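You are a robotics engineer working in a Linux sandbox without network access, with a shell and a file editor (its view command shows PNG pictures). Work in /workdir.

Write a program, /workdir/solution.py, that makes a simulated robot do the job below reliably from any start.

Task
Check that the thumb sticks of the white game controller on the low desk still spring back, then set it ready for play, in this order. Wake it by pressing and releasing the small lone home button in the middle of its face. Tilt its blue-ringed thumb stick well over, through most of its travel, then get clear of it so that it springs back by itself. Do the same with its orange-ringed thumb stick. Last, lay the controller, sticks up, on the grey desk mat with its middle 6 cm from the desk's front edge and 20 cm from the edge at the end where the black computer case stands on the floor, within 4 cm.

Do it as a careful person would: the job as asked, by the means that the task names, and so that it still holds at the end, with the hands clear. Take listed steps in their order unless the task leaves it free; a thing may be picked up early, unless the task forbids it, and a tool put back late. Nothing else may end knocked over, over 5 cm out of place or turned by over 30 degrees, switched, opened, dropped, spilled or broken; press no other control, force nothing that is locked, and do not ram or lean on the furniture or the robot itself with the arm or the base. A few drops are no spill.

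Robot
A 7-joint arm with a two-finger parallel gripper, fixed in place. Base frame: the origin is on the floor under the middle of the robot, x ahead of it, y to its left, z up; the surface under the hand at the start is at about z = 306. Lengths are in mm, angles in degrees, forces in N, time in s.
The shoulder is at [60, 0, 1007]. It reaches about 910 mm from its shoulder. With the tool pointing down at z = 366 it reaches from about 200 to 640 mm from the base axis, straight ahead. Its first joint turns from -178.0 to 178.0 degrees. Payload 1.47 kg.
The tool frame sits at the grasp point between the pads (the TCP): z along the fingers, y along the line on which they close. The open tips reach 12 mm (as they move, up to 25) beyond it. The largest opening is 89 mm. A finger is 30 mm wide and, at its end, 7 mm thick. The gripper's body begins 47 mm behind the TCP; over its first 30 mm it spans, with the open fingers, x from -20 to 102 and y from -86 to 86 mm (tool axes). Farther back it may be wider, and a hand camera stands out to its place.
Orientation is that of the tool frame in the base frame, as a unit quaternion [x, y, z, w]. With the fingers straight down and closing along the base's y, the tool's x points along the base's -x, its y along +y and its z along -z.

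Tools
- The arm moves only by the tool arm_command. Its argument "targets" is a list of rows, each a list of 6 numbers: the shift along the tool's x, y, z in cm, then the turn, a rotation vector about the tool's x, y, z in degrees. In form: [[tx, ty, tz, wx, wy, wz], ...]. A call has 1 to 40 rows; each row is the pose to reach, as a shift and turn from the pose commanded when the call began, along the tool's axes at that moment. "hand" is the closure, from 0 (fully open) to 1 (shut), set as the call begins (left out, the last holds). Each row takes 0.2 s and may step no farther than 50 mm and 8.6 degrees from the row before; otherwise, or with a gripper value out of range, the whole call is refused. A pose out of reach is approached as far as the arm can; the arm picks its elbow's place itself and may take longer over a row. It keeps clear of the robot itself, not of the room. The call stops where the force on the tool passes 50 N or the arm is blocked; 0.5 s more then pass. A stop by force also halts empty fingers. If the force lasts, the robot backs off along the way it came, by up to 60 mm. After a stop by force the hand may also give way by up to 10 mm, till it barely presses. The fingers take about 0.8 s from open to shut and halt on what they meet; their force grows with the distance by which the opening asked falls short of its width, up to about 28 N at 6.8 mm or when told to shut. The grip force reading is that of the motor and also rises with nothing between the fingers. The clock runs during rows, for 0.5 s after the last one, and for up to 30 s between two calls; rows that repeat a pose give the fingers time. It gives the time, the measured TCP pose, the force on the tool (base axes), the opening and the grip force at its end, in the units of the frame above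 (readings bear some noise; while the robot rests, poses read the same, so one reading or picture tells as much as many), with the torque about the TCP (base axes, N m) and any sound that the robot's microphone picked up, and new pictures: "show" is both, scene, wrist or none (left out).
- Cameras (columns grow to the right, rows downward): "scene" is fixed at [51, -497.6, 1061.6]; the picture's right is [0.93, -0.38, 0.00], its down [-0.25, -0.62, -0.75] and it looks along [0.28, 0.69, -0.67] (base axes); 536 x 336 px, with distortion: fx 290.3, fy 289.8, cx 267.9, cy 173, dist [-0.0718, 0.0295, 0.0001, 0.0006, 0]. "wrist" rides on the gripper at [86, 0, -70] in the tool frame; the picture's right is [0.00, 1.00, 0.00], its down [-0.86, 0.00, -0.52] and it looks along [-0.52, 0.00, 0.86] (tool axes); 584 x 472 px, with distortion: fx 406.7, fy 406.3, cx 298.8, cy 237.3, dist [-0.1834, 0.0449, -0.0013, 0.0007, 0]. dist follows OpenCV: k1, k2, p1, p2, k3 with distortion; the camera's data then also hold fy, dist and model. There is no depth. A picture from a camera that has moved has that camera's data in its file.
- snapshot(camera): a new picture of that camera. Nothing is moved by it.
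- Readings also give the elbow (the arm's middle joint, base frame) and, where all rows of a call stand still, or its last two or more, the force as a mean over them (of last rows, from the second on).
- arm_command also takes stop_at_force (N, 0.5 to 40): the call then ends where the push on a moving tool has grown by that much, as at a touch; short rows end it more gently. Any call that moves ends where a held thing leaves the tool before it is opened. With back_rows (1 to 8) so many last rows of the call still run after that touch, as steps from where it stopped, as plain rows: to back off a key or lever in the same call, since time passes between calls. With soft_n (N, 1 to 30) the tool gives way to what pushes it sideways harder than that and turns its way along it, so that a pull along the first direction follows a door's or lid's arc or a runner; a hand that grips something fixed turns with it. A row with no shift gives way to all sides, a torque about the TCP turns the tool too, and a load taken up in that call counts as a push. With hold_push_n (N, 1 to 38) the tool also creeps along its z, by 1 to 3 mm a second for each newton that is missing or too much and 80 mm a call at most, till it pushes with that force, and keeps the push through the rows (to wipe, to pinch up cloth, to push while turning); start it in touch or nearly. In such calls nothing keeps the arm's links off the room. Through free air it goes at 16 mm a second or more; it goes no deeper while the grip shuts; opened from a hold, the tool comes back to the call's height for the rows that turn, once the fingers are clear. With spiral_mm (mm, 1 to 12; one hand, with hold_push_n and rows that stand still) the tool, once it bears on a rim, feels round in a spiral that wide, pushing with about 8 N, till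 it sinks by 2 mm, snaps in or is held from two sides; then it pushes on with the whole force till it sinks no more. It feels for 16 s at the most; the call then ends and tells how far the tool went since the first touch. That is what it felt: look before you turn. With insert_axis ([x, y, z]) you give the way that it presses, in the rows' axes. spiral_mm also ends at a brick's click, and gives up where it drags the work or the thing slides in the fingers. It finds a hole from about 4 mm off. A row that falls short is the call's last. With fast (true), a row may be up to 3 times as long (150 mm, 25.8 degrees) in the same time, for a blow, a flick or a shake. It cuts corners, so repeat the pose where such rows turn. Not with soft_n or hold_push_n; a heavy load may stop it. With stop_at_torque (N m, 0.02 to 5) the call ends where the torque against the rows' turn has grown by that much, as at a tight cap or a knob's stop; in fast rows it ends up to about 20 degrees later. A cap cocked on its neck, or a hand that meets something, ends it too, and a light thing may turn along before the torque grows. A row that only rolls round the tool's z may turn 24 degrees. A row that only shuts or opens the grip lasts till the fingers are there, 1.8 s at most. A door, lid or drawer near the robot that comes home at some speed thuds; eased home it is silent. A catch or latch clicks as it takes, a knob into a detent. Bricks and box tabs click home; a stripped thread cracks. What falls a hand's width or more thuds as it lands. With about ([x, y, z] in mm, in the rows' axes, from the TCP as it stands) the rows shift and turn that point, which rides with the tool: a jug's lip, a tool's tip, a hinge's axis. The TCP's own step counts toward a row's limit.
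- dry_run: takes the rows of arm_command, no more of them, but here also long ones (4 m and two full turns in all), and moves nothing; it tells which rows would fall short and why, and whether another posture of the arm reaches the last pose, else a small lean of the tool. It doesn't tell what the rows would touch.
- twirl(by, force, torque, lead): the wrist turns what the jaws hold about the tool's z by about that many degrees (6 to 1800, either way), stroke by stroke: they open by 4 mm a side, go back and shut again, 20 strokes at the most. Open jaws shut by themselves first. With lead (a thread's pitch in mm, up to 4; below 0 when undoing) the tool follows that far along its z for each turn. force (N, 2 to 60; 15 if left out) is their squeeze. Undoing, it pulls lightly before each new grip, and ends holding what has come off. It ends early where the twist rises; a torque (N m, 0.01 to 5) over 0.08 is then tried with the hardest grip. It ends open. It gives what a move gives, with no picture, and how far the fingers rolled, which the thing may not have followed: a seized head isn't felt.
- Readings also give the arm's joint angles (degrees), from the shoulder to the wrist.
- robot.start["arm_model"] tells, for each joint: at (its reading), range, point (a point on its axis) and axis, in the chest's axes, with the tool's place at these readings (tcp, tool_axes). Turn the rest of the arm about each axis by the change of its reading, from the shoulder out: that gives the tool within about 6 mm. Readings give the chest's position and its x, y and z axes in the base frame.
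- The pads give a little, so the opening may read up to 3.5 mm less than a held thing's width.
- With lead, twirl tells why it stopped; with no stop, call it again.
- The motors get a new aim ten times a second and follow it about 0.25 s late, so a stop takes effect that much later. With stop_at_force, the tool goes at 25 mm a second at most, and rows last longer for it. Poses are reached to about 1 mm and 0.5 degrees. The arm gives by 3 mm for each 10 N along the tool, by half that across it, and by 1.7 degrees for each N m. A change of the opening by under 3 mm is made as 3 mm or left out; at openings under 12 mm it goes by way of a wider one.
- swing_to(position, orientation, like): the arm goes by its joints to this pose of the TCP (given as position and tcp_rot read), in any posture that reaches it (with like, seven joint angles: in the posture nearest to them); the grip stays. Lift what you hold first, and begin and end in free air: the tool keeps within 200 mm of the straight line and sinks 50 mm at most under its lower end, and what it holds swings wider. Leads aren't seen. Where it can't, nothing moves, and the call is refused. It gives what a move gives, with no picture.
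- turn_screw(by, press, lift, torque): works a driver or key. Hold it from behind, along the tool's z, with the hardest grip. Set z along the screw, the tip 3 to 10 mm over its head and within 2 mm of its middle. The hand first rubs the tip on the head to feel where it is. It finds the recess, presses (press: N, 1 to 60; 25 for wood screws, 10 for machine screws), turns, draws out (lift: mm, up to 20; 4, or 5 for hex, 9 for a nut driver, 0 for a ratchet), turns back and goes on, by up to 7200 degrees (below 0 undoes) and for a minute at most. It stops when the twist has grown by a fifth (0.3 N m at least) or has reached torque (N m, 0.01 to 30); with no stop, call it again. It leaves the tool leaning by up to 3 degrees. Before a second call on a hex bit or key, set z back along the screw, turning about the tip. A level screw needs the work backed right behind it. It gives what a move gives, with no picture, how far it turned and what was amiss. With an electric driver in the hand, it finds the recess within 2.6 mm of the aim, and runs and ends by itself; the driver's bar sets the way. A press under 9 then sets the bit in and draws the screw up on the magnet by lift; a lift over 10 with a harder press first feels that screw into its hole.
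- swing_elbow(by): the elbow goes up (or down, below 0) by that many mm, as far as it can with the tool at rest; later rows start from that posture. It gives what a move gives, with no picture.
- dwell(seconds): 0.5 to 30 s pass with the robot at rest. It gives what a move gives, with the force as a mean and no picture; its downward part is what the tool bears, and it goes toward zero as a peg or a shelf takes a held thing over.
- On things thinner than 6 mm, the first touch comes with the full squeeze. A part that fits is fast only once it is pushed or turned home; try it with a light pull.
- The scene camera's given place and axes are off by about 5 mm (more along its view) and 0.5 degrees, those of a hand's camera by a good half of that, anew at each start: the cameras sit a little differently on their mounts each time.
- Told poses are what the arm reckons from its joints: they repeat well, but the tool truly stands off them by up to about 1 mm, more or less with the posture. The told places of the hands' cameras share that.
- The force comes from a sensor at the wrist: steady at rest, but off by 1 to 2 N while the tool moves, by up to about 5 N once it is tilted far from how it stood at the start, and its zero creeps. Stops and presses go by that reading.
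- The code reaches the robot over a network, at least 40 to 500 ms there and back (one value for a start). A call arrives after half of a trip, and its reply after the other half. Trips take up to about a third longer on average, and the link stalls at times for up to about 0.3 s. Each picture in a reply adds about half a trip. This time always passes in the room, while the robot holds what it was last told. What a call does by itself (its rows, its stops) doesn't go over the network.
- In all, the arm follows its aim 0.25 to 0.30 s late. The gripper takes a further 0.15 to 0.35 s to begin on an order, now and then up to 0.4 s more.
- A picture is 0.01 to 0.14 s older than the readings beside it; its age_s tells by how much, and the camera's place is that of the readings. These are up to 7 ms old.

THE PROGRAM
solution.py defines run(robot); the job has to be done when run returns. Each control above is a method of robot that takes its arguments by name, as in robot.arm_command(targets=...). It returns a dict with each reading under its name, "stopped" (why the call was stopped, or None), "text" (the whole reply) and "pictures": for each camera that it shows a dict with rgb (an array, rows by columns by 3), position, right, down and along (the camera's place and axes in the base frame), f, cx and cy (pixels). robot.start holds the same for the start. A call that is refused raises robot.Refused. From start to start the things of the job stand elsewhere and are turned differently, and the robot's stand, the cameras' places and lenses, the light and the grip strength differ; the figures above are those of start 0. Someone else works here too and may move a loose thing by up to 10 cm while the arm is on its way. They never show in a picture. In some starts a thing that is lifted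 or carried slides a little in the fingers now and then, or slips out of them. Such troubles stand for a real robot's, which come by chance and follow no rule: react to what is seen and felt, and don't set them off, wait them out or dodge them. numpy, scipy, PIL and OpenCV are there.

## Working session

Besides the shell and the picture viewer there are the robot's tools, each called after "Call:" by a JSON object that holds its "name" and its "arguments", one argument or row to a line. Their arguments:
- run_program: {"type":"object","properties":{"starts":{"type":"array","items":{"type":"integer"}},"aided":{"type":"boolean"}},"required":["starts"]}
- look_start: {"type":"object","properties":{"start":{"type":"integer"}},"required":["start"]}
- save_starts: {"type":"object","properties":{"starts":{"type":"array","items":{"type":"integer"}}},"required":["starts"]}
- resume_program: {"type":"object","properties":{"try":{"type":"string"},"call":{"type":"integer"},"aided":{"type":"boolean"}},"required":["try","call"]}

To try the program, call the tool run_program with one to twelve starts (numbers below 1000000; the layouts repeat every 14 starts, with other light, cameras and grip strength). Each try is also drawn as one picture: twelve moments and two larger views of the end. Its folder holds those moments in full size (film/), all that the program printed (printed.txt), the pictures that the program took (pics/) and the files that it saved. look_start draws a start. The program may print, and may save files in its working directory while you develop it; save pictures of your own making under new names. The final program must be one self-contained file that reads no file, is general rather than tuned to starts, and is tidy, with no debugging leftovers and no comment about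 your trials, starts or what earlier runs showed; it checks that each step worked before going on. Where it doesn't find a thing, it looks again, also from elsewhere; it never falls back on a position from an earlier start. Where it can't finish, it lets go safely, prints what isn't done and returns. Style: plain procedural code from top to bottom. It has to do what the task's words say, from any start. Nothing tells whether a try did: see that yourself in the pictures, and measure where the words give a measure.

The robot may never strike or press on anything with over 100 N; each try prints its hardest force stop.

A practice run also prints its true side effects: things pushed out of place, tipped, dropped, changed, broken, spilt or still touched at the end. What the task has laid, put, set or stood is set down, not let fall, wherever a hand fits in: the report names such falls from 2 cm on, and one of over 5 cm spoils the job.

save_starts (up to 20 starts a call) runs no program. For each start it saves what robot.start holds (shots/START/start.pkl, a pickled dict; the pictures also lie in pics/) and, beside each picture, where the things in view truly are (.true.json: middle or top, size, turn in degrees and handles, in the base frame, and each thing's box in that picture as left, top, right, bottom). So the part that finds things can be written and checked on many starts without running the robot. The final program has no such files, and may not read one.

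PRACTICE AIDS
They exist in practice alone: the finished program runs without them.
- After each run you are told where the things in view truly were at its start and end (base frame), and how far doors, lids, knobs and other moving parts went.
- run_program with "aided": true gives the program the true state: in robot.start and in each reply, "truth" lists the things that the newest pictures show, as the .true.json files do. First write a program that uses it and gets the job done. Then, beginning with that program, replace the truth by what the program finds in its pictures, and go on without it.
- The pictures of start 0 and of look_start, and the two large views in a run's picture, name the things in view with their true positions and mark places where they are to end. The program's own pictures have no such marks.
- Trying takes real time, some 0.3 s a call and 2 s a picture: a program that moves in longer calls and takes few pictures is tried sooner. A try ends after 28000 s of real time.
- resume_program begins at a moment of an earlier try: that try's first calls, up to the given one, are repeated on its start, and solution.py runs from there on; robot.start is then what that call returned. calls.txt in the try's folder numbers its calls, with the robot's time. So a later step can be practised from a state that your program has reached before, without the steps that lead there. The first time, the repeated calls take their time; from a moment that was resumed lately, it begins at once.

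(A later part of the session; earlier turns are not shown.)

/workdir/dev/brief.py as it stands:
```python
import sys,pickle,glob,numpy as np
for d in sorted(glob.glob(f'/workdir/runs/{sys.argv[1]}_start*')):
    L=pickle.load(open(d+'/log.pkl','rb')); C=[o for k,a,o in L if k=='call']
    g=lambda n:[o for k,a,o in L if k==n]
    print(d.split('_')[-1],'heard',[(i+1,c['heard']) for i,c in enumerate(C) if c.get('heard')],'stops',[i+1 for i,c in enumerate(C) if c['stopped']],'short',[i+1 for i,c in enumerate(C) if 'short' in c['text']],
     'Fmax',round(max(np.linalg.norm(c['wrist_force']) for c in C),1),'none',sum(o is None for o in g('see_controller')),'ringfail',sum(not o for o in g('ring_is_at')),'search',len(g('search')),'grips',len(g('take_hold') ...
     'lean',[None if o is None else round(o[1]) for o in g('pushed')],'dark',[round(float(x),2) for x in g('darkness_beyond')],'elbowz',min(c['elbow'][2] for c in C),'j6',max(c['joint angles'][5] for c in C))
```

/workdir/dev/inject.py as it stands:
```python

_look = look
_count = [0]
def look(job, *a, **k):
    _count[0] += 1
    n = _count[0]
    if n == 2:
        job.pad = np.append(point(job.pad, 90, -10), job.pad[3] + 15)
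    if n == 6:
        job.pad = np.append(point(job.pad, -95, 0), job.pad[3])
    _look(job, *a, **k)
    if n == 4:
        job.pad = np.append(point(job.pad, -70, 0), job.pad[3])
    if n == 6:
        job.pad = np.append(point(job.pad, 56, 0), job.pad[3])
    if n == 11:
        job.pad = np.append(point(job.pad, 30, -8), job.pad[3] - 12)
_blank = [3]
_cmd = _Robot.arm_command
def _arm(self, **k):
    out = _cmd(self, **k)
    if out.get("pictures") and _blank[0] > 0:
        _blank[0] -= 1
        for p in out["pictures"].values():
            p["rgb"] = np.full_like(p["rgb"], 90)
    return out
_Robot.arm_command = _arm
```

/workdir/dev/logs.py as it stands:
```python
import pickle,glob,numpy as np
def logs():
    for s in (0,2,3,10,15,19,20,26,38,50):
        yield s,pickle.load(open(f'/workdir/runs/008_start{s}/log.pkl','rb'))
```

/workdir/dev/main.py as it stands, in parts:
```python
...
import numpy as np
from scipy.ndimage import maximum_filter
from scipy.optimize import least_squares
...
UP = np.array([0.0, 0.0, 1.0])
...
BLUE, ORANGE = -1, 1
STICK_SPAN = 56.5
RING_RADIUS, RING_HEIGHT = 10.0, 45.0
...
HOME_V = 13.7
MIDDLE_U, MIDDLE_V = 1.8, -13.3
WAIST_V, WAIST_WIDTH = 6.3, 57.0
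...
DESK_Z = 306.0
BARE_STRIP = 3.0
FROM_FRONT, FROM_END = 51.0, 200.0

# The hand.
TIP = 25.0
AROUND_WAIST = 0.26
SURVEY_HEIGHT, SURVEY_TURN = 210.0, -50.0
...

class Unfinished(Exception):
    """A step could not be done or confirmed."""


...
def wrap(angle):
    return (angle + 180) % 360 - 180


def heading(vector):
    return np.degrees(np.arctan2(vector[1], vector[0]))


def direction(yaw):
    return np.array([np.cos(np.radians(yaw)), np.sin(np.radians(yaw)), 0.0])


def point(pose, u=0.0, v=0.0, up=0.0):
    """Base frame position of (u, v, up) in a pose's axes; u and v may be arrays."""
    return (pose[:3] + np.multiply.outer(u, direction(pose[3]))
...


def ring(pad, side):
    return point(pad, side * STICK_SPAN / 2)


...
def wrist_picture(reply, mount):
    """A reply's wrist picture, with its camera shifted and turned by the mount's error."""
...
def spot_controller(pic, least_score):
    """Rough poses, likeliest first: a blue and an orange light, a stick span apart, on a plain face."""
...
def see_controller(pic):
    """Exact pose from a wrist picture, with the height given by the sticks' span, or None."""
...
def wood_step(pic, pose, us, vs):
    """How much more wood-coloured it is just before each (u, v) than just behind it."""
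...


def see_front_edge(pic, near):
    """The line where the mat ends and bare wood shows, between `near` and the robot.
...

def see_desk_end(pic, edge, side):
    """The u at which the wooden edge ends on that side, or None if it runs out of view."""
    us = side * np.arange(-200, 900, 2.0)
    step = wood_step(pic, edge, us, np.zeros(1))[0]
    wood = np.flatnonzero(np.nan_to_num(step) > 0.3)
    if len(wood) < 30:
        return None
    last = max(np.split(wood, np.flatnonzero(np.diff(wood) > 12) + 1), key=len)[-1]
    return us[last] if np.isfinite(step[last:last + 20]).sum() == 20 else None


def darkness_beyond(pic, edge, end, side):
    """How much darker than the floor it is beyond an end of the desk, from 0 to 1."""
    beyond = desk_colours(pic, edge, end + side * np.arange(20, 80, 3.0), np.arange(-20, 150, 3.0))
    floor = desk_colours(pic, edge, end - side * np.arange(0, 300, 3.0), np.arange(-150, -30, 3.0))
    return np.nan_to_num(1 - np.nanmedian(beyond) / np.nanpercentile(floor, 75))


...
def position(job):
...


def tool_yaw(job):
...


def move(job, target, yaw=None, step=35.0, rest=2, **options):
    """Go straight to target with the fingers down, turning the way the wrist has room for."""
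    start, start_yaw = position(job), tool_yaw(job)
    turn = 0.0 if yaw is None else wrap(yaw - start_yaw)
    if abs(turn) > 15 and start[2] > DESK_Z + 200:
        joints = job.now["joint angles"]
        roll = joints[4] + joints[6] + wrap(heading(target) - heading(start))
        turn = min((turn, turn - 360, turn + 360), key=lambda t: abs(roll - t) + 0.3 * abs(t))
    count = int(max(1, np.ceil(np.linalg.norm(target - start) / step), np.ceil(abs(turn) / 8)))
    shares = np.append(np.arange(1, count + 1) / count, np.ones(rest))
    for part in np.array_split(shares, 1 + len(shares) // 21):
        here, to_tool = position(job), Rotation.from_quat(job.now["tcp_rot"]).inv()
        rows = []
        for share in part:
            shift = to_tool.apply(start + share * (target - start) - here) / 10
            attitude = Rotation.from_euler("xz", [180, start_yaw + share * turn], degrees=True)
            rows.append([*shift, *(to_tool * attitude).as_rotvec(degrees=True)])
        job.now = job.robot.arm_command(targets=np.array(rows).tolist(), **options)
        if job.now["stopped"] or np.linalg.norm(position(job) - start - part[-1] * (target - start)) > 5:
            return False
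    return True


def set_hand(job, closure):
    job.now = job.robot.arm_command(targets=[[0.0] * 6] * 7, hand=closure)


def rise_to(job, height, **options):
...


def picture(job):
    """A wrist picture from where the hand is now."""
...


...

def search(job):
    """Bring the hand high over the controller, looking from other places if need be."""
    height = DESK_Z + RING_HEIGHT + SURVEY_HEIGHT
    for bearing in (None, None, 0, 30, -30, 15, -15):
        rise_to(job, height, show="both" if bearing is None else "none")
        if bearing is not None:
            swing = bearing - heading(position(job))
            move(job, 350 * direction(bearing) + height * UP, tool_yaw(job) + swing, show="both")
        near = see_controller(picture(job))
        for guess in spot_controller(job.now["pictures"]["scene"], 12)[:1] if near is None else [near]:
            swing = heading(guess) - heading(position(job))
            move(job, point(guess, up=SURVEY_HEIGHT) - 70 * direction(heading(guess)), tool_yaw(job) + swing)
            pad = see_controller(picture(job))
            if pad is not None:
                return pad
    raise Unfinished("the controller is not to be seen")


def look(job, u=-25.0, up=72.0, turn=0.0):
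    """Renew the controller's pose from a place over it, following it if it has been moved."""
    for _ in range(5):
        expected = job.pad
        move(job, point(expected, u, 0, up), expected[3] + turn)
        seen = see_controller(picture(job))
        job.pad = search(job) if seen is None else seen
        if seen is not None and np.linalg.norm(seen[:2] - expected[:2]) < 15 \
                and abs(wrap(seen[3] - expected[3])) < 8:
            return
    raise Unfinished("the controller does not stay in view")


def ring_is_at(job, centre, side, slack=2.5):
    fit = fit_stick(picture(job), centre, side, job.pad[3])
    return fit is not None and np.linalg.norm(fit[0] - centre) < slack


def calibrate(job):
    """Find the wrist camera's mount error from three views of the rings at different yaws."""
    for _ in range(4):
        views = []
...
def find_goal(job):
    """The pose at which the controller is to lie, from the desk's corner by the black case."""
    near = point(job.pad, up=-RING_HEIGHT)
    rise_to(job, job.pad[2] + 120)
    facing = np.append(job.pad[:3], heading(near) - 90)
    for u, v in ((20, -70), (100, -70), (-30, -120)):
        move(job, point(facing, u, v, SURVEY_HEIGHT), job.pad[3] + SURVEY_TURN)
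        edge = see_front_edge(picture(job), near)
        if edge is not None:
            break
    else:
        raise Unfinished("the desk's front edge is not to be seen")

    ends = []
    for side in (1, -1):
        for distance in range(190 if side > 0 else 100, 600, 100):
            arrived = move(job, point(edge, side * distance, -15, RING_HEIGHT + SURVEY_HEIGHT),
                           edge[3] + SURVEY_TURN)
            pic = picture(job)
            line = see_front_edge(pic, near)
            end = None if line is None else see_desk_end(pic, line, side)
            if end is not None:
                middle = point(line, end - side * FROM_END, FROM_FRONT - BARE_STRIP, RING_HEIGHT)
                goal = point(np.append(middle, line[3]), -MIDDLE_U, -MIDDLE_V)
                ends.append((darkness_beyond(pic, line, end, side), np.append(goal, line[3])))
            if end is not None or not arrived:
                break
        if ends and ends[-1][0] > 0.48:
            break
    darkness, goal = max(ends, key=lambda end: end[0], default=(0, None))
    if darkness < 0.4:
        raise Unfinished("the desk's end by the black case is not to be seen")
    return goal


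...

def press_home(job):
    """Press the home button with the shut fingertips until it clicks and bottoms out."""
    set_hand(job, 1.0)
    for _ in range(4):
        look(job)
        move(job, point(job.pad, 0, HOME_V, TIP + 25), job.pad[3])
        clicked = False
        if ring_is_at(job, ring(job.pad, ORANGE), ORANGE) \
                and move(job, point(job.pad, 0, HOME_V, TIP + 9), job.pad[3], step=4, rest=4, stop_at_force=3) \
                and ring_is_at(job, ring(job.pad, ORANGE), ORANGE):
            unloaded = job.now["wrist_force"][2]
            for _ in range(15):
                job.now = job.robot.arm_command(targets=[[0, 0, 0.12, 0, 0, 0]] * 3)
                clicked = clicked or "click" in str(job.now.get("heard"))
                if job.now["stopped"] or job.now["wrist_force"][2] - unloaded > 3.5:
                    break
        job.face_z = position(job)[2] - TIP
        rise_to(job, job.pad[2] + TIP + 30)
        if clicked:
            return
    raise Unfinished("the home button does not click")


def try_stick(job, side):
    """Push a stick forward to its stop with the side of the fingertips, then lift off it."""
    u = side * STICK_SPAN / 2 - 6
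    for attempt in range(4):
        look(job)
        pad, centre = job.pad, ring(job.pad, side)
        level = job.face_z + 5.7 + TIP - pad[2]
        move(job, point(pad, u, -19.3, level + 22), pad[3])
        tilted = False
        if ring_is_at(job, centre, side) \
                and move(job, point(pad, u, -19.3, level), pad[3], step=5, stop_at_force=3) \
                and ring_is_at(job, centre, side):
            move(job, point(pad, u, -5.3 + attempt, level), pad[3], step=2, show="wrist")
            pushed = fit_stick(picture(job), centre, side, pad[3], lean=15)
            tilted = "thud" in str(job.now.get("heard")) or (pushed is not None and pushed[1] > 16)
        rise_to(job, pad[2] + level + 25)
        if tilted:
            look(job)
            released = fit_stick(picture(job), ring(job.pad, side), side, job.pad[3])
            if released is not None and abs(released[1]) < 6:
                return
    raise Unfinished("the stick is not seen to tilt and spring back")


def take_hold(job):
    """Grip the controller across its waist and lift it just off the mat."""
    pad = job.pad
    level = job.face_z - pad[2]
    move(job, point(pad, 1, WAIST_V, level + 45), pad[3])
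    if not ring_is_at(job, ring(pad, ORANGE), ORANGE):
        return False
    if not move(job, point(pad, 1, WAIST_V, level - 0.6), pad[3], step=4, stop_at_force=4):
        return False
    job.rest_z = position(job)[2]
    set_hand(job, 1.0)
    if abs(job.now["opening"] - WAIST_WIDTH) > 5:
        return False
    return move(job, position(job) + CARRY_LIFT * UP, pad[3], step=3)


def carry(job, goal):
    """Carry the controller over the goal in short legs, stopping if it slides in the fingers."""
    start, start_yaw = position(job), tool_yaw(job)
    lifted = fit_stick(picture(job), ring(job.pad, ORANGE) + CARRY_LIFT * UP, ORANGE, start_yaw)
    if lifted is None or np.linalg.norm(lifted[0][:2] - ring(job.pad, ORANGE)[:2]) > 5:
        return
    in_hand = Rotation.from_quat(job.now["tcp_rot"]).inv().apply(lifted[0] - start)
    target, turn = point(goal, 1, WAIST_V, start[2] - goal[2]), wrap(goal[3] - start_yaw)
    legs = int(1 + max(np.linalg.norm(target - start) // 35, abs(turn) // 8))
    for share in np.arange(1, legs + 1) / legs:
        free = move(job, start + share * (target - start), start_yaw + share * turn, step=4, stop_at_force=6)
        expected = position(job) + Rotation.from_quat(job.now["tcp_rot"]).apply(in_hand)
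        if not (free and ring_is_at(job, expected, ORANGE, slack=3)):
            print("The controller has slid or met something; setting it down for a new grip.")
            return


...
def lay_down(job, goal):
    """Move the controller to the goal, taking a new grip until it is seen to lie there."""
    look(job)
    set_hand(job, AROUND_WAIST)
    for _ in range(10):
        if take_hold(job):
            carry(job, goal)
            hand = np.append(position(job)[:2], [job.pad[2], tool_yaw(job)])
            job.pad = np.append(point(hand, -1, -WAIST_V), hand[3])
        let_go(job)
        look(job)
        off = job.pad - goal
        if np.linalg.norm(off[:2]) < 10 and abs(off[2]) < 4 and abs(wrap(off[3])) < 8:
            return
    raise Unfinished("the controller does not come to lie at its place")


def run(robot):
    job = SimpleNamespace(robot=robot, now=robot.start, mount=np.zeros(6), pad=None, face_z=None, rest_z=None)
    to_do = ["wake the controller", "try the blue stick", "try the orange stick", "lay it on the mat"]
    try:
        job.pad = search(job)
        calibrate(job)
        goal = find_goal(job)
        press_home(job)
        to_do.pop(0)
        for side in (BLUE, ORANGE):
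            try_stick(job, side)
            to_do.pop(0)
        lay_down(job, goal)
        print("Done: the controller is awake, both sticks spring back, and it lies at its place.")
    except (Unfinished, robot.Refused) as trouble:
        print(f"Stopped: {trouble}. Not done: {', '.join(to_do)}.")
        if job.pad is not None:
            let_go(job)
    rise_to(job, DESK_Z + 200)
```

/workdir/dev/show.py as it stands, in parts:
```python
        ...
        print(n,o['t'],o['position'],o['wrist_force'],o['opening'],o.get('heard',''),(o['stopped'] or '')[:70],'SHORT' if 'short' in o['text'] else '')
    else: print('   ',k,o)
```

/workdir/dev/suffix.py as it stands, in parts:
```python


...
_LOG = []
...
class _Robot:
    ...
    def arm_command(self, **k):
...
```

```bash
cd /workdir && python3 - <<'E'
s=open('dev/main.py').read()
a=s.index('def move(job'); b=s.index('def set_hand')
s=s[:a]+'''def fingers_down(yaw):
    return Rotation.from_euler("xz", [180, yaw], degrees=True)


def move(job, target, yaw=None, step=35.0, rest=2, **options):
    """Go straight to target with the fingers down, `step` mm a row. Tells whether it got there."""
    start, start_yaw = position(job), tool_yaw(job)
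    to_tool = Rotation.from_quat(job.now["tcp_rot"]).inv()
    turn = 0.0 if yaw is None else wrap(yaw - start_yaw)
    count = int(np.clip(np.ceil(max(np.linalg.norm(target - start) / step, abs(turn) / 8)), 1, 40 - rest))
    rows = [[*to_tool.apply(share * (target - start)) / 10,
             *(to_tool * fingers_down(start_yaw + share * turn)).as_rotvec(degrees=True)]
            for share in np.arange(1, count + 1) / count]
    job.now = job.robot.arm_command(targets=np.array(rows + rows[-1:] * rest).tolist(), **options)
    return (not job.now["stopped"] and np.linalg.norm(position(job) - target) < 4
            and abs(wrap(tool_yaw(job) - start_yaw - turn)) < 3)


def swing_round(job, target, yaw):
    """Take a posture with the elbow up and the wrist unwound, which leaves room to turn both ways."""
    bearing = heading(target)
    job.now = job.robot.swing_to(position=target.tolist(), orientation=fingers_down(yaw).as_quat().tolist(),
                                 like=[bearing, 50, 0, 135, 0, 0, wrap(bearing - yaw)])


'''+s[b:]
a=s.index('def search(job'); b=s.index('def ring_is_at')
s=s[:a]+'''def search(job):
    """Find the controller, from other places if need be, and end high above it, lined up with it."""
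    height = DESK_Z + RING_HEIGHT + SURVEY_HEIGHT

    def hover(bearing, radius):
        target = radius * direction(bearing) + height * UP
        move(job, target, tool_yaw(job) + bearing - heading(position(job)), show="both")
        return target

    rise_to(job, height, show="both")
    for next_bearing in (0, 30, -30, 15, -15, 45):
        guess = see_controller(picture(job))
        guesses = spot_controller(job.now["pictures"]["scene"], 12) if guess is None else [guess]
        if guesses:
            in_front = hover(heading(guesses[0]), np.linalg.norm(guesses[0][:2]) - 90)
            pad = see_controller(picture(job))
            if pad is not None:
                swing_round(job, in_front, pad[3])
                return pad
        hover(next_bearing, 350)
    raise Unfinished("the controller is not to be seen")


def look(job, u=-25.0, up=72.0, turn=0.0):
    """Renew the controller's pose from a place over it, following it if it has been moved."""
    for _ in range(5):
        expected = job.pad
        arrived = move(job, point(expected, u, 0, up), expected[3] + turn, show="wrist")
        seen = see_controller(picture(job)) if arrived else None
        if seen is None:
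            job.pad = search(job)
            continue
        job.pad = seen
        if np.linalg.norm(seen[:2] - expected[:2]) < 15 and abs(wrap(seen[3] - expected[3])) < 8:
            return
    raise Unfinished("the controller cannot be looked at closely")


'''+s[b:]
a=s.index('def see_desk_end'); b=s.index('def darkness_beyond')
s=s[:a]+'''def see_desk_end(pic, edge, side):
    """The u at which the wooden edge ends on that side, or None if it runs out of view."""
    us = side * np.arange(-200, 900, 2.0)
    step = wood_step(pic, edge, us, np.zeros(1))[0]
    wood = np.flatnonzero(binary_opening(np.nan_to_num(step) > 0.3, np.ones(12)))
    if len(wood) < 40 or np.isfinite(step[wood[-1]:]).sum() < 25:
        return None
    return us[wood[-1]]


'''+s[b:]
s=s.replace("import maximum_filter","import binary_opening, maximum_filter")
a=s.index('    ends = []'); b=s.index('    darkness, goal = max')
s=s[:a]+'''    ends = []
    for side, first in ((1, 190), (-1, 100)):
        for distance in range(first, 600, 100):
            arrived = move(job, point(edge, side * distance, -15, RING_HEIGHT + SURVEY_HEIGHT),
                           edge[3] + SURVEY_TURN, show="wrist")
            pic = picture(job)
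            line = see_front_edge(pic, near)
            end = None if line is None else see_desk_end(pic, line, side)
            if end is not None:
                middle = point(line, end - side * FROM_END, FROM_FRONT - BARE_STRIP, RING_HEIGHT)
                goal = point(np.append(middle, line[3]), -MIDDLE_U, -MIDDLE_V)
                ends.append((darkness_beyond(pic, line, end, side), np.append(goal, line[3])))
            if end is not None or not arrived:
                break
        if ends and ends[-1][0] > 0.48:
            break
'''+s[b:]
s=s.replace("job.pad[3] + SURVEY_TURN)\n        edge =","job.pad[3] + SURVEY_TURN, show=\"wrist\")\n        edge =")
s=s.replace('''        move(job, point(job.pad, 0, HOME_V, TIP + 25), job.pad[3])
        clicked = False
        if ring_is_at(job, ring(job.pad, ORANGE), ORANGE) \\
                and move(job, point(job.pad, 0, HOME_V, TIP + 9), job.pad[3], step=4, rest=4, stop_at_force=3) \\
                and ring_is_at(job, ring(job.pad, ORANGE), ORANGE):
''','''        clicked = False
        if come_down(job, 0, HOME_V, TIP + 9, ORANGE):
''')
s=s.replace('''        move(job, point(pad, u, -19.3, level + 22), pad[3])
        tilted = False
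        if ring_is_at(job, centre, side) \\
                and move(job, point(pad, u, -19.3, level), pad[3], step=5, stop_at_force=3) \\
                and ring_is_at(job, centre, side):
''','''        tilted = False
        if come_down(job, u, -19.3, level, side):
''')
s=s.replace('''    pad = job.pad
    level = job.face_z - pad[2]
    move(job, point(pad, 1, WAIST_V, level + 45), pad[3])
    if not ring_is_at(job, ring(pad, ORANGE), ORANGE):
        return False
    if not move(job, point(pad, 1, WAIST_V, level - 0.6), pad[3], step=4, stop_at_force=4):
        return False
''','''    if not come_down(job, MIDDLE_U, WAIST_V, job.face_z - job.pad[2] - 0.6, ORANGE):
        return False
''').replace("CARRY_LIFT * UP, pad[3], step=3)","CARRY_LIFT * UP, job.pad[3], step=3)")
s=s.replace("point(goal, 1, WAIST_V,","point(goal, MIDDLE_U, WAIST_V,").replace("point(hand, -1, -WAIST_V)","point(hand, -MIDDLE_U, -WAIST_V)")
s=s.replace('''def press_home(job):''','''def come_down(job, u, v, up, side):
    """Bring the hand down on a place of the controller, as long as that ring stays where it was seen."""
    centre, yaw = ring(job.pad, side), job.pad[3]
    return (move(job, point(job.pad, u, v, TIP + 27), yaw, show="wrist")
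            and ring_is_at(job, centre, side)
            and move(job, point(job.pad, u, v, up), yaw, step=4, rest=3, stop_at_force=4, show="wrist")
            and ring_is_at(job, centre, side))


def press_home(job):''')
s=s.replace("step=4, stop_at_force=6)","step=4,\n                    stop_at_force=6, show=\"wrist\")").replace("job.pad[3], step=3)","job.pad[3], step=3, show=\"wrist\")")
open('dev/main.py','w').write(s)
s=open('dev/suffix.py').read()
s=s.replace('''def run(robot):''','''    def swing_to(self, **k):
        out = self.r.swing_to(**k)
        _LOG.append(("call", dict(targets=[[1]], **k), out))
        return out
def run(robot):
    _LOG.append(("start", [], robot.start["arm_model"]))''')
open('dev/suffix.py','w').write(s)
E
sed -i "s/else: print('   ',k,o)/elif k!='start': print('   ',k,o)/" dev/show.py
cat dev/main.py dev/suffix.py dev/inject.py > solution.py
cat > /tmp/a.py <<'E'
import sys; sys.path.insert(0,'/workdir/dev')
from logs import *; import main as S
for s,L in logs():
    g=[x for x in L[3][1]['truth'] if x['name']=='game controller'][0]; near=np.array([*g['centre'][:2],307.]); e=[]
    for tag,r in L:
        if tag in('s0','s1','s2','s-1','c2','c3','first'):
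            pic=S.wrist_picture(r,np.zeros(6)); ed=S.see_front_edge(pic,near)
            if ed is None: e.append(tag+' NONE'); continue
            x=tag
            for side in(1,-1):
                end=S.see_desk_end(pic,ed,side)
                if end is not None: x+=f" {side}:{end:.0f}/{S.darkness_beyond(pic,ed,end,side):.2f}"
            e.append(x)
    print(s,' | '.join(e))
E
python3 /tmp/a.py 2>&1 | grep -v -i warn
```

```text
0 first | s0 | s1 1:326/0.64 | s2 1:332/0.60 | s-1 -1:-376/0.29 | c2 | c3 NONE
2 first | s0 | s1 1:328/0.63 | s2 1:336/0.60 | s-1 -1:-374/0.32 | c2 | c3 NONE
3 first | s0 | s1 1:330/0.63 | s2 1:334/0.59 | s-1 -1:-374/0.34 | c2 | c3 NONE
10 first | s0 | s1 1:328/0.67 | s2 1:334/0.63 | s-1 -1:-376/0.34 | c2 | c3 NONE
15 first | s0 | s1 1:330/0.62 | s2 1:336/0.58 | s-1 -1:-368/0.37 | c2 | c3 NONE
19 first | s0 | s1 1:330/0.63 | s2 1:334/0.59 | s-1 -1:-372/0.29 | c2 | c3 NONE
20 first | s0 | s1 1:322/0.64 | s2 1:330/0.61 | s-1 -1:-378/0.37 | c2 | c3 NONE
26 first | s0 | s1 1:330/0.60 | s2 1:336/0.57 | s-1 -1:-370/0.33 | c2 | c3 NONE
38 first | s0 | s1 1:328/0.62 | s2 1:334/0.58 | s-1 -1:-376/0.33 | c2 | c3 NONE
50 first | s0 | s1 1:328/0.63 | s2 1:336/0.60 | s-1 -1:-372/0.31 | c2 | c3 NONE
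```

Call:
{"name": "run_program", "arguments": {
  "starts": [50,2]
}}

```text
start 50: the program ran to its end; ended at 161 s after 76 calls; force stops 0; side effects: none; picture: runs/012_start50/film.png
truly, at the start (base frame, mm): blue thumb stick middle [468.0, 194.0, 360.0], turned to -0.0 degrees (shut 0.0, open 22.0); orange thumb stick middle [508.0, 154.0, 360.0], turned to -0.0 degrees (shut 0.0, open 22.0); game controller middle [480.0, 163.0, 330.0], turned -45.0 degrees; desk mat top [594.0, 50.0, 309.0], turned -45.0 degrees; headset middle [321.0, 396.0, 370.0], turned -45.0 degrees; lamp cord middle [152.0, 455.0, 359.0]; control key middle [419.0, 336.0, 332.0], slid to -0.0 (shut 0.0, open 4.0); shift key middle [439.0, 342.0, 333.0], slid to -0.0 (shut 0.0, open 4.0); menu key middle [435.0, 319.0, 332.0], slid to -0.0 (shut 0.0, open 4.0); caps lock key middle [449.0, 358.0, 334.0], slid to -0.0 (shut 0.0, open 4.0); tab key middle [461.0, 373.0, 335.0], slid to -0.0 (shut 0.0, open 4.0); alt key middle [451.0, 303.0, 332.0], slid to -0.0 (shut 0.0, open 4.0); letter z key middle [460.0, 320.0, 333.0], slid to -0.0 (shut 0.0, open 4.0); letter a key middle [467.0, 340.0, 334.0], slid to -0.0 (shut 0.0, open 4.0); accent key middle [471.0, 389.0, 336.0], slid to -0.0 (shut 0.0, open 4.0); letter q key middle [477.0, 356.0, 335.0], slid to -0.0 (shut 0.0, open 4.0)
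truly, at the end (base frame, mm): controller home button middle [594.0, 91.0, 351.0], slid to -0.0 (shut 0.0, open 2.0); blue thumb stick middle [563.0, 103.0, 360.0], turned to -0.1 degrees (shut 0.0, open 22.0); orange thumb stick middle [603.0, 63.0, 360.0], turned to 0.0 degrees (shut 0.0, open 22.0); game controller middle [575.0, 72.0, 330.0], turned -45.0 degrees; desk mat top [594.0, 50.0, 309.0], turned -45.0 degrees; direction pad middle [556.0, 122.0, 351.0], slid to -0.0 (shut 0.0, open 2.0); back bumper middle [579.0, 133.0, 346.0], slid to -0.0 (shut 0.0, open 1.0); controller three button middle [618.0, 59.0, 351.0], slid to -0.0 (shut 0.0, open 2.0); controller one button middle [617.0, 47.0, 351.0], slid to -0.0 (shut 0.0, open 2.0); controller four button middle [630.0, 59.0, 351.0], slid to -0.0 (shut 0.0, open 2.0); brake trigger middle [580.0, 139.0, 337.0], slid to -0.0 (shut 0.0, open 4.0); controller two button middle [629.0, 47.0, 351.0], slid to -0.0 (shut 0.0, open 2.0); next bumper middle [636.0, 76.0, 346.0], slid to -0.0 (shut 0.0, open 1.0); back arrow key middle [601.0, 147.0, 332.0], slid to -0.0 (shut 0.0, open 4.0); down arrow key middle [614.0, 133.0, 332.0], slid to -0.0 (shut 0.0, open 4.0); forward arrow key middle [627.0, 120.0, 332.0], slid to -0.0 (shut 0.0, open 4.0)
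truly, parts that move: blue thumb stick turns from 0 (shut) to 22 (open) degrees: -0 at the start, -1.5 to 22 on the way, -0.1 at the end; orange thumb stick turns from 0 (shut) to 22 (open) degrees: -0 at the start, -0 to 20.9 on the way, 0 at the end; control key slides from 0 (shut) to 4 (open) mm: -0 at the start, -0 to -0 on the way, -0 at the end; shift key slides from 0 (shut) to 4 (open) mm: -0 at the start, -0 to -0 on the way, -0 at the end; menu key slides from 0 (shut) to 4 (open) mm: -0 at the start, -0 to -0 on the way, -0 at the end; caps lock key slides from 0 (shut) to 4 (open) mm: -0 at the start, -0 to -0 on the way, -0 at the end; tab key slides from 0 (shut) to 4 (open) mm: -0 at the start, -0 to -0 on the way, -0 at the end; alt key slides from 0 (shut) to 4 (open) mm: -0 at the start, -0 to -0 on the way, -0 at the end
Done: the controller is awake, both sticks spring back, and it lies at its place.

start 2: the program ran to its end; ended at 166 s after 78 calls; force stops 0; side effects: none; picture: runs/012_start2/film.png
truly, at the start (base frame, mm): blue thumb stick middle [468.0, 194.0, 360.0], turned to -0.0 degrees (shut 0.0, open 22.0); orange thumb stick middle [508.0, 153.0, 360.0], turned to -0.0 degrees (shut 0.0, open 22.0); game controller middle [480.0, 163.0, 330.0], turned -45.0 degrees; desk mat top [594.0, 49.0, 309.0], turned -45.0 degrees; controller one button middle [522.0, 137.0, 351.0], slid to -0.0 (shut 0.0, open 2.0); controller two button middle [535.0, 138.0, 351.0], slid to -0.0 (shut 0.0, open 2.0); controller three button middle [523.0, 149.0, 351.0], slid to -0.0 (shut 0.0, open 2.0); controller four button middle [535.0, 150.0, 351.0], slid to -0.0 (shut 0.0, open 2.0); next bumper middle [541.0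, 167.0, 346.0], slid to -0.0 (shut 0.0, open 1.0); decimal key middle [656.0, 90.0, 332.0], slid to -0.0 (shut 0.0, open 4.0); keypad zero key middle [643.0, 103.0, 332.0], slid to -0.0 (shut 0.0, open 4.0); forward arrow key middle [627.0, 120.0, 332.0], slid to -0.0 (shut 0.0, open 4.0); keypad enter key middle [675.0, 83.0, 333.0], slid to -0.0 (shut 0.0, open 4.0); throttle trigger middle [547.0, 167.0, 337.0], slid to -0.0 (shut 0.0, open 4.0); down arrow key middle [614.0, 133.0, 332.0], slid to -0.0 (shut 0.0, open 4.0); mouse middle [722.0, 26.0, 329.0], turned -54.0 degrees
truly, at the end (base frame, mm): controller home button middle [592.0, 90.0, 351.0], slid to -0.0 (shut 0.0, open 2.0); blue thumb stick middle [561.0, 102.0, 360.0], turned to -0.2 degrees (shut 0.0, open 22.0); orange thumb stick middle [601.0, 62.0, 360.0], turned to -0.1 degrees (shut 0.0, open 22.0); game controller middle [573.0, 71.0, 330.0], turned -45.0 degrees; desk mat top [594.0, 50.0, 309.0], turned -45.0 degrees; direction pad middle [554.0, 121.0, 351.0], slid to -0.0 (shut 0.0, open 2.0); back bumper middle [577.0, 132.0, 346.0], slid to -0.0 (shut 0.0, open 1.0); controller three button middle [616.0, 58.0, 351.0], slid to -0.0 (shut 0.0, open 2.0); controller one button middle [615.0, 46.0, 351.0], slid to -0.0 (shut 0.0, open 2.0); controller four button middle [628.0, 59.0, 351.0], slid to -0.0 (shut 0.0, open 2.0); brake trigger middle [578.0, 138.0, 337.0], slid to -0.0 (shut 0.0, open 4.0); controller two button middle [627.0, 47.0, 351.0], slid to -0.0 (shut 0.0, open 2.0); next bumper middle [634.0, 76.0, 346.0], slid to -0.0 (shut 0.0, open 1.0); back arrow key middle [601.0, 147.0, 332.0], slid to -0.0 (shut 0.0, open 4.0); down arrow key middle [614.0, 133.0, 332.0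], slid to -0.0 (shut 0.0, open 4.0); forward arrow key middle [627.0, 120.0, 332.0], slid to -0.0 (shut 0.0, open 4.0)
truly, parts that move: blue thumb stick turns from 0 (shut) to 22 (open) degrees: -0 at the start, -1 to 22 on the way, -0.2 at the end; orange thumb stick turns from 0 (shut) to 22 (open) degrees: -0 at the start, -1.3 to 22 on the way, -0.1 at the end; controller one button slides from 0 (shut) to 2 (open) mm: -0 at the start, -0 to -0 on the way, -0 at the end; controller two button slides from 0 (shut) to 2 (open) mm: -0 at the start, -0 to -0 on the way, -0 at the end; controller three button slides from 0 (shut) to 2 (open) mm: -0 at the start, -0 to -0 on the way, -0 at the end; controller four button slides from 0 (shut) to 2 (open) mm: -0 at the start, -0 to -0 on the way, -0 at the end; next bumper slides from 0 (shut) to 1 (open) mm: -0 at the start, -0 to -0 on the way, -0 at the end; decimal key slides from 0 (shut) to 4 (open) mm: -0 at the start, -0 to -0 on the way, -0 at the end
Done: the controller is awake, both sticks spring back, and it lies at its place.
```

```bash
cd /workdir && python3 dev/brief.py 012; cat > dev/swing.py <<'E'
import sys,pickle,glob,numpy as np
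from scipy.spatial.transform import Rotation as Rot
def fk(M,q):
    p=np.array(M['tcp']); A=np.array(M['tool_axes'])
    for i in range(6,-1,-1):
        R=Rot.from_rotvec(np.array(M['axis'][i])*(q[i]-M['at'][i]),degrees=True); o=np.array(M['point'][i])
        p=o+R.apply(p-o); A=R.apply(A)
    return p+[0,0,1007],A
v=np.array([1,1,0])/2**.5
for d in sorted(glob.glob(f'/workdir/runs/{sys.argv[1]}_start*')):
    L=pickle.load(open(d+'/log.pkl','rb')); M=L[0][2]; C=[(a,o) for k,a,o in L if k=='call']
    pad=[o for k,a,o in L if k=='search'][0]
    for i,(a,o) in enumerate(C):
        if 'like' in a:
            q0,q1=np.array(C[i-1][1]['joint angles']),np.array(o['joint angles'])
            P=[fk(M,q0+(q1-q0)*t) for t in np.linspace(0,1,41)]
            dev=max(np.linalg.norm(p-P[0][0]) for p,A in P); tilt=max(np.degrees(np.arccos(min(1,-A[2][2]))) for p,A in P)
            vm=max((p+np.array([x,y,z])@A-pad[:3])@v for p,A in P for x in(-20,110) for y in(-86,86) for z in(-47,-120))
            print(d.split('_')[-1],q0.astype(int),q1.astype(int),f"dev {dev:.0f} tilt {tilt:.0f} zmin {min(p[2] for p,A in P):.0f} body v {vm:.0f} dt {o['t']-C[i-1][1]['t']:.1f}")
    J=np.array([o['joint angles'] for a,o in C]); k=[i for i,(a,o) in enumerate(C) if 'like' in a][0]
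    print('   after: j5',J[k:,4].min(),J[k:,4].max(),'j7',J[k:,6].min(),J[k:,6].max())
E
python3 dev/swing.py 012; python3 - <<'E'
import pickle
L=pickle.load(open('/workdir/runs/012_start50/log.pkl','rb'))
print([o['text'] for k,a,o in L if k=='call' and 'like' in a][0])
E
```

```text
start2 heard [(34, 'click'), (51, 'thud'), (57, 'thud')] stops [74] short [] Fmax 5.0 none 9 ringfail 3 search 4 grips 2 lean [19, 19] dark [0.59] elbowz 900.0 j6 29.2
start50 heard [(32, 'click'), (49, 'thud'), (55, 'thud')] stops [72] short [] Fmax 5.2 none 9 ringfail 3 search 4 grips 2 lean [21, 19] dark [0.58] elbowz 908.1 j6 27.2
start2 [ 35  51  -1 128  74   1 100] [ 23  49   2 137  14  -6  54] dev 14 tilt 2 zmin 560 body v 7 dt 2.8
start2 [ 25  50   2 133  25  -4  56] [ 23  49   0 134   6  -4  62] dev 1 tilt 1 zmin 562 body v 22 dt 1.7
start2 [ 23  49   1 134  11  -4  71] [ 23  49   0 134   5  -5  63] dev 1 tilt 0 zmin 561 body v 22 dt 1.3
start2 [ 23  49   0 136   3  -6  61] [ 23  49   0 136   5  -6  63] dev 2 tilt 0 zmin 561 body v 15 dt 1.3
   after: j5 -16.8 42.6 j7 4.7 87.6
start50 [ 47  65 -36 113 -98 -32 -15] [ 23  50   0 134  -3  -5  71] dev 59 tilt 11 zmin 554 body v 116 dt 3.2
start50 [ 24  49   0 134  10  -4  69] [ 23  49   0 134   5  -4  63] dev 2 tilt 0 zmin 561 body v 21 dt 1.4
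start50 [ 24  49   1 134  11  -4  70] [ 24  49   0 134   5  -4  63] dev 1 tilt 0 zmin 561 body v 20 dt 1.3
start50 [ 22  49   0 136   3  -5  62] [ 23  49   0 136   4  -6  63] dev 1 tilt 0 zmin 561 body v 13 dt 1.2
   after: j5 -27.5 32.1 j7 12.4 96.5
t: 17.1
position: [411.5, 150.5, 560.7]
tcp_rot: [0.923, -0.385, 0.001, 0.0]
wrist_force: [0.3, -0.1, 0.0]
torque: [0.01, 0.04, 0.01]
opening: 88.8
finger_force: 0.1
joint angles: [23.2, 50.0, -0.6, 134.9, -3.6, -5.0, 71.8]
elbow: [297.8, 101.0, 1154.9]
chest position: [0.0, 0.0, 1006.9]
chest axes: [[1.0, 0.0, 0.0], [0.0, 1.0, 0.0], [0.0, 0.0, 1.0]]
```

```bash
cd /workdir && sed -n '/# -* moving/,$p' dev/main.py
```

```text
# ---------------------------------------------------------------- moving

def position(job):
    return np.array(job.now["position"], float)


def tool_yaw(job):
    return heading(Rotation.from_quat(job.now["tcp_rot"]).apply([1, 0, 0]))


def fingers_down(yaw):
    return Rotation.from_euler("xz", [180, yaw], degrees=True)


def move(job, target, yaw=None, step=35.0, rest=2, **options):
    """Go straight to target with the fingers down, `step` mm a row. Tells whether it got there."""
    start, start_yaw = position(job), tool_yaw(job)
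    to_tool = Rotation.from_quat(job.now["tcp_rot"]).inv()
    turn = 0.0 if yaw is None else wrap(yaw - start_yaw)
    count = int(np.clip(np.ceil(max(np.linalg.norm(target - start) / step, abs(turn) / 8)), 1, 40 - rest))
    rows = [[*to_tool.apply(share * (target - start)) / 10,
             *(to_tool * fingers_down(start_yaw + share * turn)).as_rotvec(degrees=True)]
            for share in np.arange(1, count + 1) / count]
    job.now = job.robot.arm_command(targets=np.array(rows + rows[-1:] * rest).tolist(), **options)
    return (not job.now["stopped"] and np.linalg.norm(position(job) - target) < 4
            and abs(wrap(tool_yaw(job) - start_yaw - turn)) < 3)


def swing_round(job, target, yaw):
    """Take a posture with the elbow up and the wrist unwound, which leaves room to turn both ways."""
    bearing = heading(target)
    job.now = job.robot.swing_to(position=target.tolist(), orientation=fingers_down(yaw).as_quat().tolist(),
                                 like=[bearing, 50, 0, 135, 0, 0, wrap(bearing - yaw)])


def set_hand(job, closure):
    job.now = job.robot.arm_command(targets=[[0.0] * 6] * 7, hand=closure)


def rise_to(job, height, **options):
    return move(job, position(job) + max(0, height - position(job)[2]) * UP, step=12, **options)


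def picture(job):
    """A wrist picture from where the hand is now."""
    if "wrist" not in (job.now.get("pictures") or {}):
        job.now = job.robot.arm_command(targets=[[0.0] * 6] * 2, show="wrist")
    return wrist_picture(job.now, job.mount)


# ---------------------------------------------------------------- finding things

def search(job):
    """Find the controller, from other places if need be, and end high above it, lined up with it."""
    height = DESK_Z + RING_HEIGHT + SURVEY_HEIGHT

    def hover(bearing, radius):
        target = radius * direction(bearing) + height * UP
        move(job, target, tool_yaw(job) + bearing - heading(position(job)), show="both")
        return target

    rise_to(job, height, show="both")
    for next_bearing in (0, 30, -30, 15, -15, 45):
        guess = see_controller(picture(job))
        guesses = spot_controller(job.now["pictures"]["scene"], 12) if guess is None else [guess]
        if guesses:
            in_front = hover(heading(guesses[0]), np.linalg.norm(guesses[0][:2]) - 90)
            pad = see_controller(picture(job))
            if pad is not None:
                swing_round(job, in_front, pad[3])
                return pad
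        hover(next_bearing, 350)
    raise Unfinished("the controller is not to be seen")


def look(job, u=-25.0, up=72.0, turn=0.0):
    """Renew the controller's pose from a place over it, following it if it has been moved."""
    for _ in range(5):
        expected = job.pad
        arrived = move(job, point(expected, u, 0, up), expected[3] + turn, show="wrist")
        seen = see_controller(picture(job)) if arrived else None
        if seen is None:
            job.pad = search(job)
            continue
        job.pad = seen
        if np.linalg.norm(seen[:2] - expected[:2]) < 15 and abs(wrap(seen[3] - expected[3])) < 8:
            return
    raise Unfinished("the controller cannot be looked at closely")


def ring_is_at(job, centre, side, slack=2.5):
    fit = fit_stick(picture(job), centre, side, job.pad[3])
    return fit is not None and np.linalg.norm(fit[0] - centre) < slack


def calibrate(job):
    """Find the wrist camera's mount error from three views of the rings at different yaws."""
    for _ in range(4):
        views = []
        for u, up, turn in ((0, 160, SURVEY_TURN), (0, 130, 50), (-18, 90, 0)):
            look(job, u, up, turn)
            views.append((job.now, project(picture(job), [ring(job.pad, BLUE), ring(job.pad, ORANGE)])))

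        def misfit(values):
            mount, pad = values[:6], values[6:]
            rings = [ring(pad, BLUE), ring(pad, ORANGE)]
            errors = [project(wrist_picture(reply, mount), rings) - pixels for reply, pixels in views]
            return np.concatenate([np.ravel(errors) / 0.7, mount[:3] / 3, mount[3:] / 0.3])

        fit = least_squares(misfit, np.append(job.mount, job.pad))
        if np.abs(fit.fun).max() < 3.5:
            job.mount, job.pad = fit.x[:6], fit.x[6:]
            return
    raise Unfinished("the views of the controller do not agree")


def find_goal(job):
    """The pose at which the controller is to lie, from the desk's corner by the black case."""
    near = point(job.pad, up=-RING_HEIGHT)
    rise_to(job, job.pad[2] + 120)
    facing = np.append(job.pad[:3], heading(near) - 90)
    for u, v in ((20, -70), (100, -70), (-30, -120)):
        move(job, point(facing, u, v, SURVEY_HEIGHT), job.pad[3] + SURVEY_TURN, show="wrist")
        edge = see_front_edge(picture(job), near)
        if edge is not None:
            break
    else:
        raise Unfinished("the desk's front edge is not to be seen")

    ends = []
    for side, first in ((1, 190), (-1, 100)):
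        for distance in range(first, 600, 100):
            arrived = move(job, point(edge, side * distance, -15, RING_HEIGHT + SURVEY_HEIGHT),
                           edge[3] + SURVEY_TURN, show="wrist")
            pic = picture(job)
            line = see_front_edge(pic, near)
            end = None if line is None else see_desk_end(pic, line, side)
            if end is not None:
                middle = point(line, end - side * FROM_END, FROM_FRONT - BARE_STRIP, RING_HEIGHT)
                goal = point(np.append(middle, line[3]), -MIDDLE_U, -MIDDLE_V)
                ends.append((darkness_beyond(pic, line, end, side), np.append(goal, line[3])))
            if end is not None or not arrived:
                break
        if ends and ends[-1][0] > 0.48:
            break
    darkness, goal = max(ends, key=lambda end: end[0], default=(0, None))
    if darkness < 0.4:
        raise Unfinished("the desk's end by the black case is not to be seen")
    return goal


# ---------------------------------------------------------------- the steps of the job

def come_down(job, u, v, up, side):
    """Bring the hand down on a place of the controller, as long as that ring stays where it was seen."""
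    centre, yaw = ring(job.pad, side), job.pad[3]
    return (move(job, point(job.pad, u, v, TIP + 27), yaw, show="wrist")
            and ring_is_at(job, centre, side)
            and move(job, point(job.pad, u, v, up), yaw, step=4, rest=3, stop_at_force=4, show="wrist")
            and ring_is_at(job, centre, side))


def press_home(job):
    """Press the home button with the shut fingertips until it clicks and bottoms out."""
    set_hand(job, 1.0)
    for _ in range(4):
        look(job)
        clicked = False
        if come_down(job, 0, HOME_V, TIP + 9, ORANGE):
            unloaded = job.now["wrist_force"][2]
            for _ in range(15):
                job.now = job.robot.arm_command(targets=[[0, 0, 0.12, 0, 0, 0]] * 3)
                clicked = clicked or "click" in str(job.now.get("heard"))
                if job.now["stopped"] or job.now["wrist_force"][2] - unloaded > 3.5:
                    break
        job.face_z = position(job)[2] - TIP
        rise_to(job, job.pad[2] + TIP + 30)
        if clicked:
            return
    raise Unfinished("the home button does not click")


def try_stick(job, side):
    """Push a stick forward to its stop with the side of the fingertips, then lift off it."""
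    u = side * STICK_SPAN / 2 - 6
    for attempt in range(4):
        look(job)
        pad, centre = job.pad, ring(job.pad, side)
        level = job.face_z + 5.7 + TIP - pad[2]
        tilted = False
        if come_down(job, u, -19.3, level, side):
            move(job, point(pad, u, -5.3 + attempt, level), pad[3], step=2, show="wrist")
            pushed = fit_stick(picture(job), centre, side, pad[3], lean=15)
            tilted = "thud" in str(job.now.get("heard")) or (pushed is not None and pushed[1] > 16)
        rise_to(job, pad[2] + level + 25)
        if tilted:
            look(job)
            released = fit_stick(picture(job), ring(job.pad, side), side, job.pad[3])
            if released is not None and abs(released[1]) < 6:
                return
    raise Unfinished("the stick is not seen to tilt and spring back")


def take_hold(job):
    """Grip the controller across its waist and lift it just off the mat."""
    if not come_down(job, MIDDLE_U, WAIST_V, job.face_z - job.pad[2] - 0.6, ORANGE):
        return False
    job.rest_z = position(job)[2]
    set_hand(job, 1.0)
    if abs(job.now["opening"] - WAIST_WIDTH) > 5:
        return False
    return move(job, position(job) + CARRY_LIFT * UP, job.pad[3], step=3, show="wrist")


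def carry(job, goal):
    """Carry the controller over the goal in short legs, stopping if it slides in the fingers."""
    start, start_yaw = position(job), tool_yaw(job)
    lifted = fit_stick(picture(job), ring(job.pad, ORANGE) + CARRY_LIFT * UP, ORANGE, start_yaw)
    if lifted is None or np.linalg.norm(lifted[0][:2] - ring(job.pad, ORANGE)[:2]) > 5:
        return
    in_hand = Rotation.from_quat(job.now["tcp_rot"]).inv().apply(lifted[0] - start)
    target, turn = point(goal, MIDDLE_U, WAIST_V, start[2] - goal[2]), wrap(goal[3] - start_yaw)
    legs = int(1 + max(np.linalg.norm(target - start) // 35, abs(turn) // 8))
    for share in np.arange(1, legs + 1) / legs:
        free = move(job, start + share * (target - start), start_yaw + share * turn, step=4,
                    stop_at_force=6, show="wrist")
        expected = position(job) + Rotation.from_quat(job.now["tcp_rot"]).apply(in_hand)
        if not (free and ring_is_at(job, expected, ORANGE, slack=3)):
            print("The controller has slid or met something; setting it down for a new grip.")
            return


def let_go(job):
    """Set down whatever the fingers hold, open them and lift the hand clear."""
    if job.rest_z is not None:
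        move(job, position(job) + (job.rest_z - 4 - position(job)[2]) * UP, step=1, rest=0, stop_at_force=3)
        set_hand(job, AROUND_WAIST)
        job.rest_z = None
    rise_to(job, job.pad[2] + 72)


def lay_down(job, goal):
    """Move the controller to the goal, taking a new grip until it is seen to lie there."""
    look(job)
    set_hand(job, AROUND_WAIST)
    for _ in range(10):
        if take_hold(job):
            carry(job, goal)
            hand = np.append(position(job)[:2], [job.pad[2], tool_yaw(job)])
            job.pad = np.append(point(hand, -MIDDLE_U, -WAIST_V), hand[3])
        let_go(job)
        look(job)
        off = job.pad - goal
        if np.linalg.norm(off[:2]) < 10 and abs(off[2]) < 4 and abs(wrap(off[3])) < 8:
            return
    raise Unfinished("the controller does not come to lie at its place")


def run(robot):
    job = SimpleNamespace(robot=robot, now=robot.start, mount=np.zeros(6), pad=None, face_z=None, rest_z=None)
    to_do = ["wake the controller", "try the blue stick", "try the orange stick", "lay it on the mat"]
    try:
        job.pad = search(job)
        calibrate(job)
        goal = find_goal(job)
        press_home(job)
        to_do.pop(0)
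        for side in (BLUE, ORANGE):
            try_stick(job, side)
            to_do.pop(0)
        lay_down(job, goal)
        print("Done: the controller is awake, both sticks spring back, and it lies at its place.")
    except (Unfinished, robot.Refused) as trouble:
        print(f"Stopped: {trouble}. Not done: {', '.join(to_do)}.")
        if job.pad is not None:
            let_go(job)
    rise_to(job, DESK_Z + 200)
```

```bash
cd /workdir && python3 - <<'E'
s=open('dev/main.py').read()
s=s.replace('''# The hand.
TIP = 25.0
AROUND_WAIST = 0.24''','XX')
a=s.index('# The hand.'); b=s.index('class Unfinished')
s=s[:a]+'''# The hand: how far the shut fingertips reach beyond the TCP, and its closure round the waist.
TIP = 25.0
AROUND_WAIST = 0.26
SURVEY_HEIGHT, SURVEY_TURN = 210.0, -50.0
CARRY_LIFT = 10.0

# The stroke that tilts a stick: a little aside, so that the camera sees the cap, and
# with the fingertips high enough over the face to miss the buttons.
STROKE_ASIDE, STROKE_HEIGHT = -6.0, 5.7
STROKE_FROM_V, STROKE_TO_V = -19.3, -5.3


'''+s[b:]
s=s.replace("u = side * STICK_SPAN / 2 - 6","u = side * STICK_SPAN / 2 + STROKE_ASIDE").replace("job.face_z + 5.7 + TIP","job.face_z + STROKE_HEIGHT + TIP")
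s=s.replace("come_down(job, u, -19.3, level, side)","come_down(job, u, STROKE_FROM_V, level, side)").replace("point(pad, u, -5.3 + attempt, level)","point(pad, u, STROKE_TO_V + attempt, level)")
s=s.replace('''        move(job, position(job) + (job.rest_z - 4 - position(job)[2]) * UP, step=1, rest=0, stop_at_force=3)
''','''        if job.now["opening"] > WAIST_WIDTH - 15:
            move(job, np.append(position(job)[:2], job.rest_z - 4), step=1, rest=0, stop_at_force=3)
''')
s=s.replace('''    job = SimpleNamespace(robot=robot, now=robot.start, mount=np.zeros(6), pad=None, face_z=None, rest_z=None)
''','''    job = SimpleNamespace(
        robot=robot,
        now=robot.start,    # the newest reply
        mount=np.zeros(6),  # the wrist camera's shift and turn on its mount
        pad=None,           # the controller's pose
        face_z=None,        # the height of its face, as felt
        rest_z=None)        # while it is held: the TCP's height at which it rests on the mat
''')
s=s.replace('''def run(robot):''','''def run(robot):''')
open('dev/main.py','w').write(s)
E
python3 -m pyflakes dev/main.py 2>&1 | head; awk 'length>115' dev/main.py; cat dev/main.py dev/suffix.py > solution.py; python3 -c "import solution"
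```

```text
python3.13: No module named pyflakes
```

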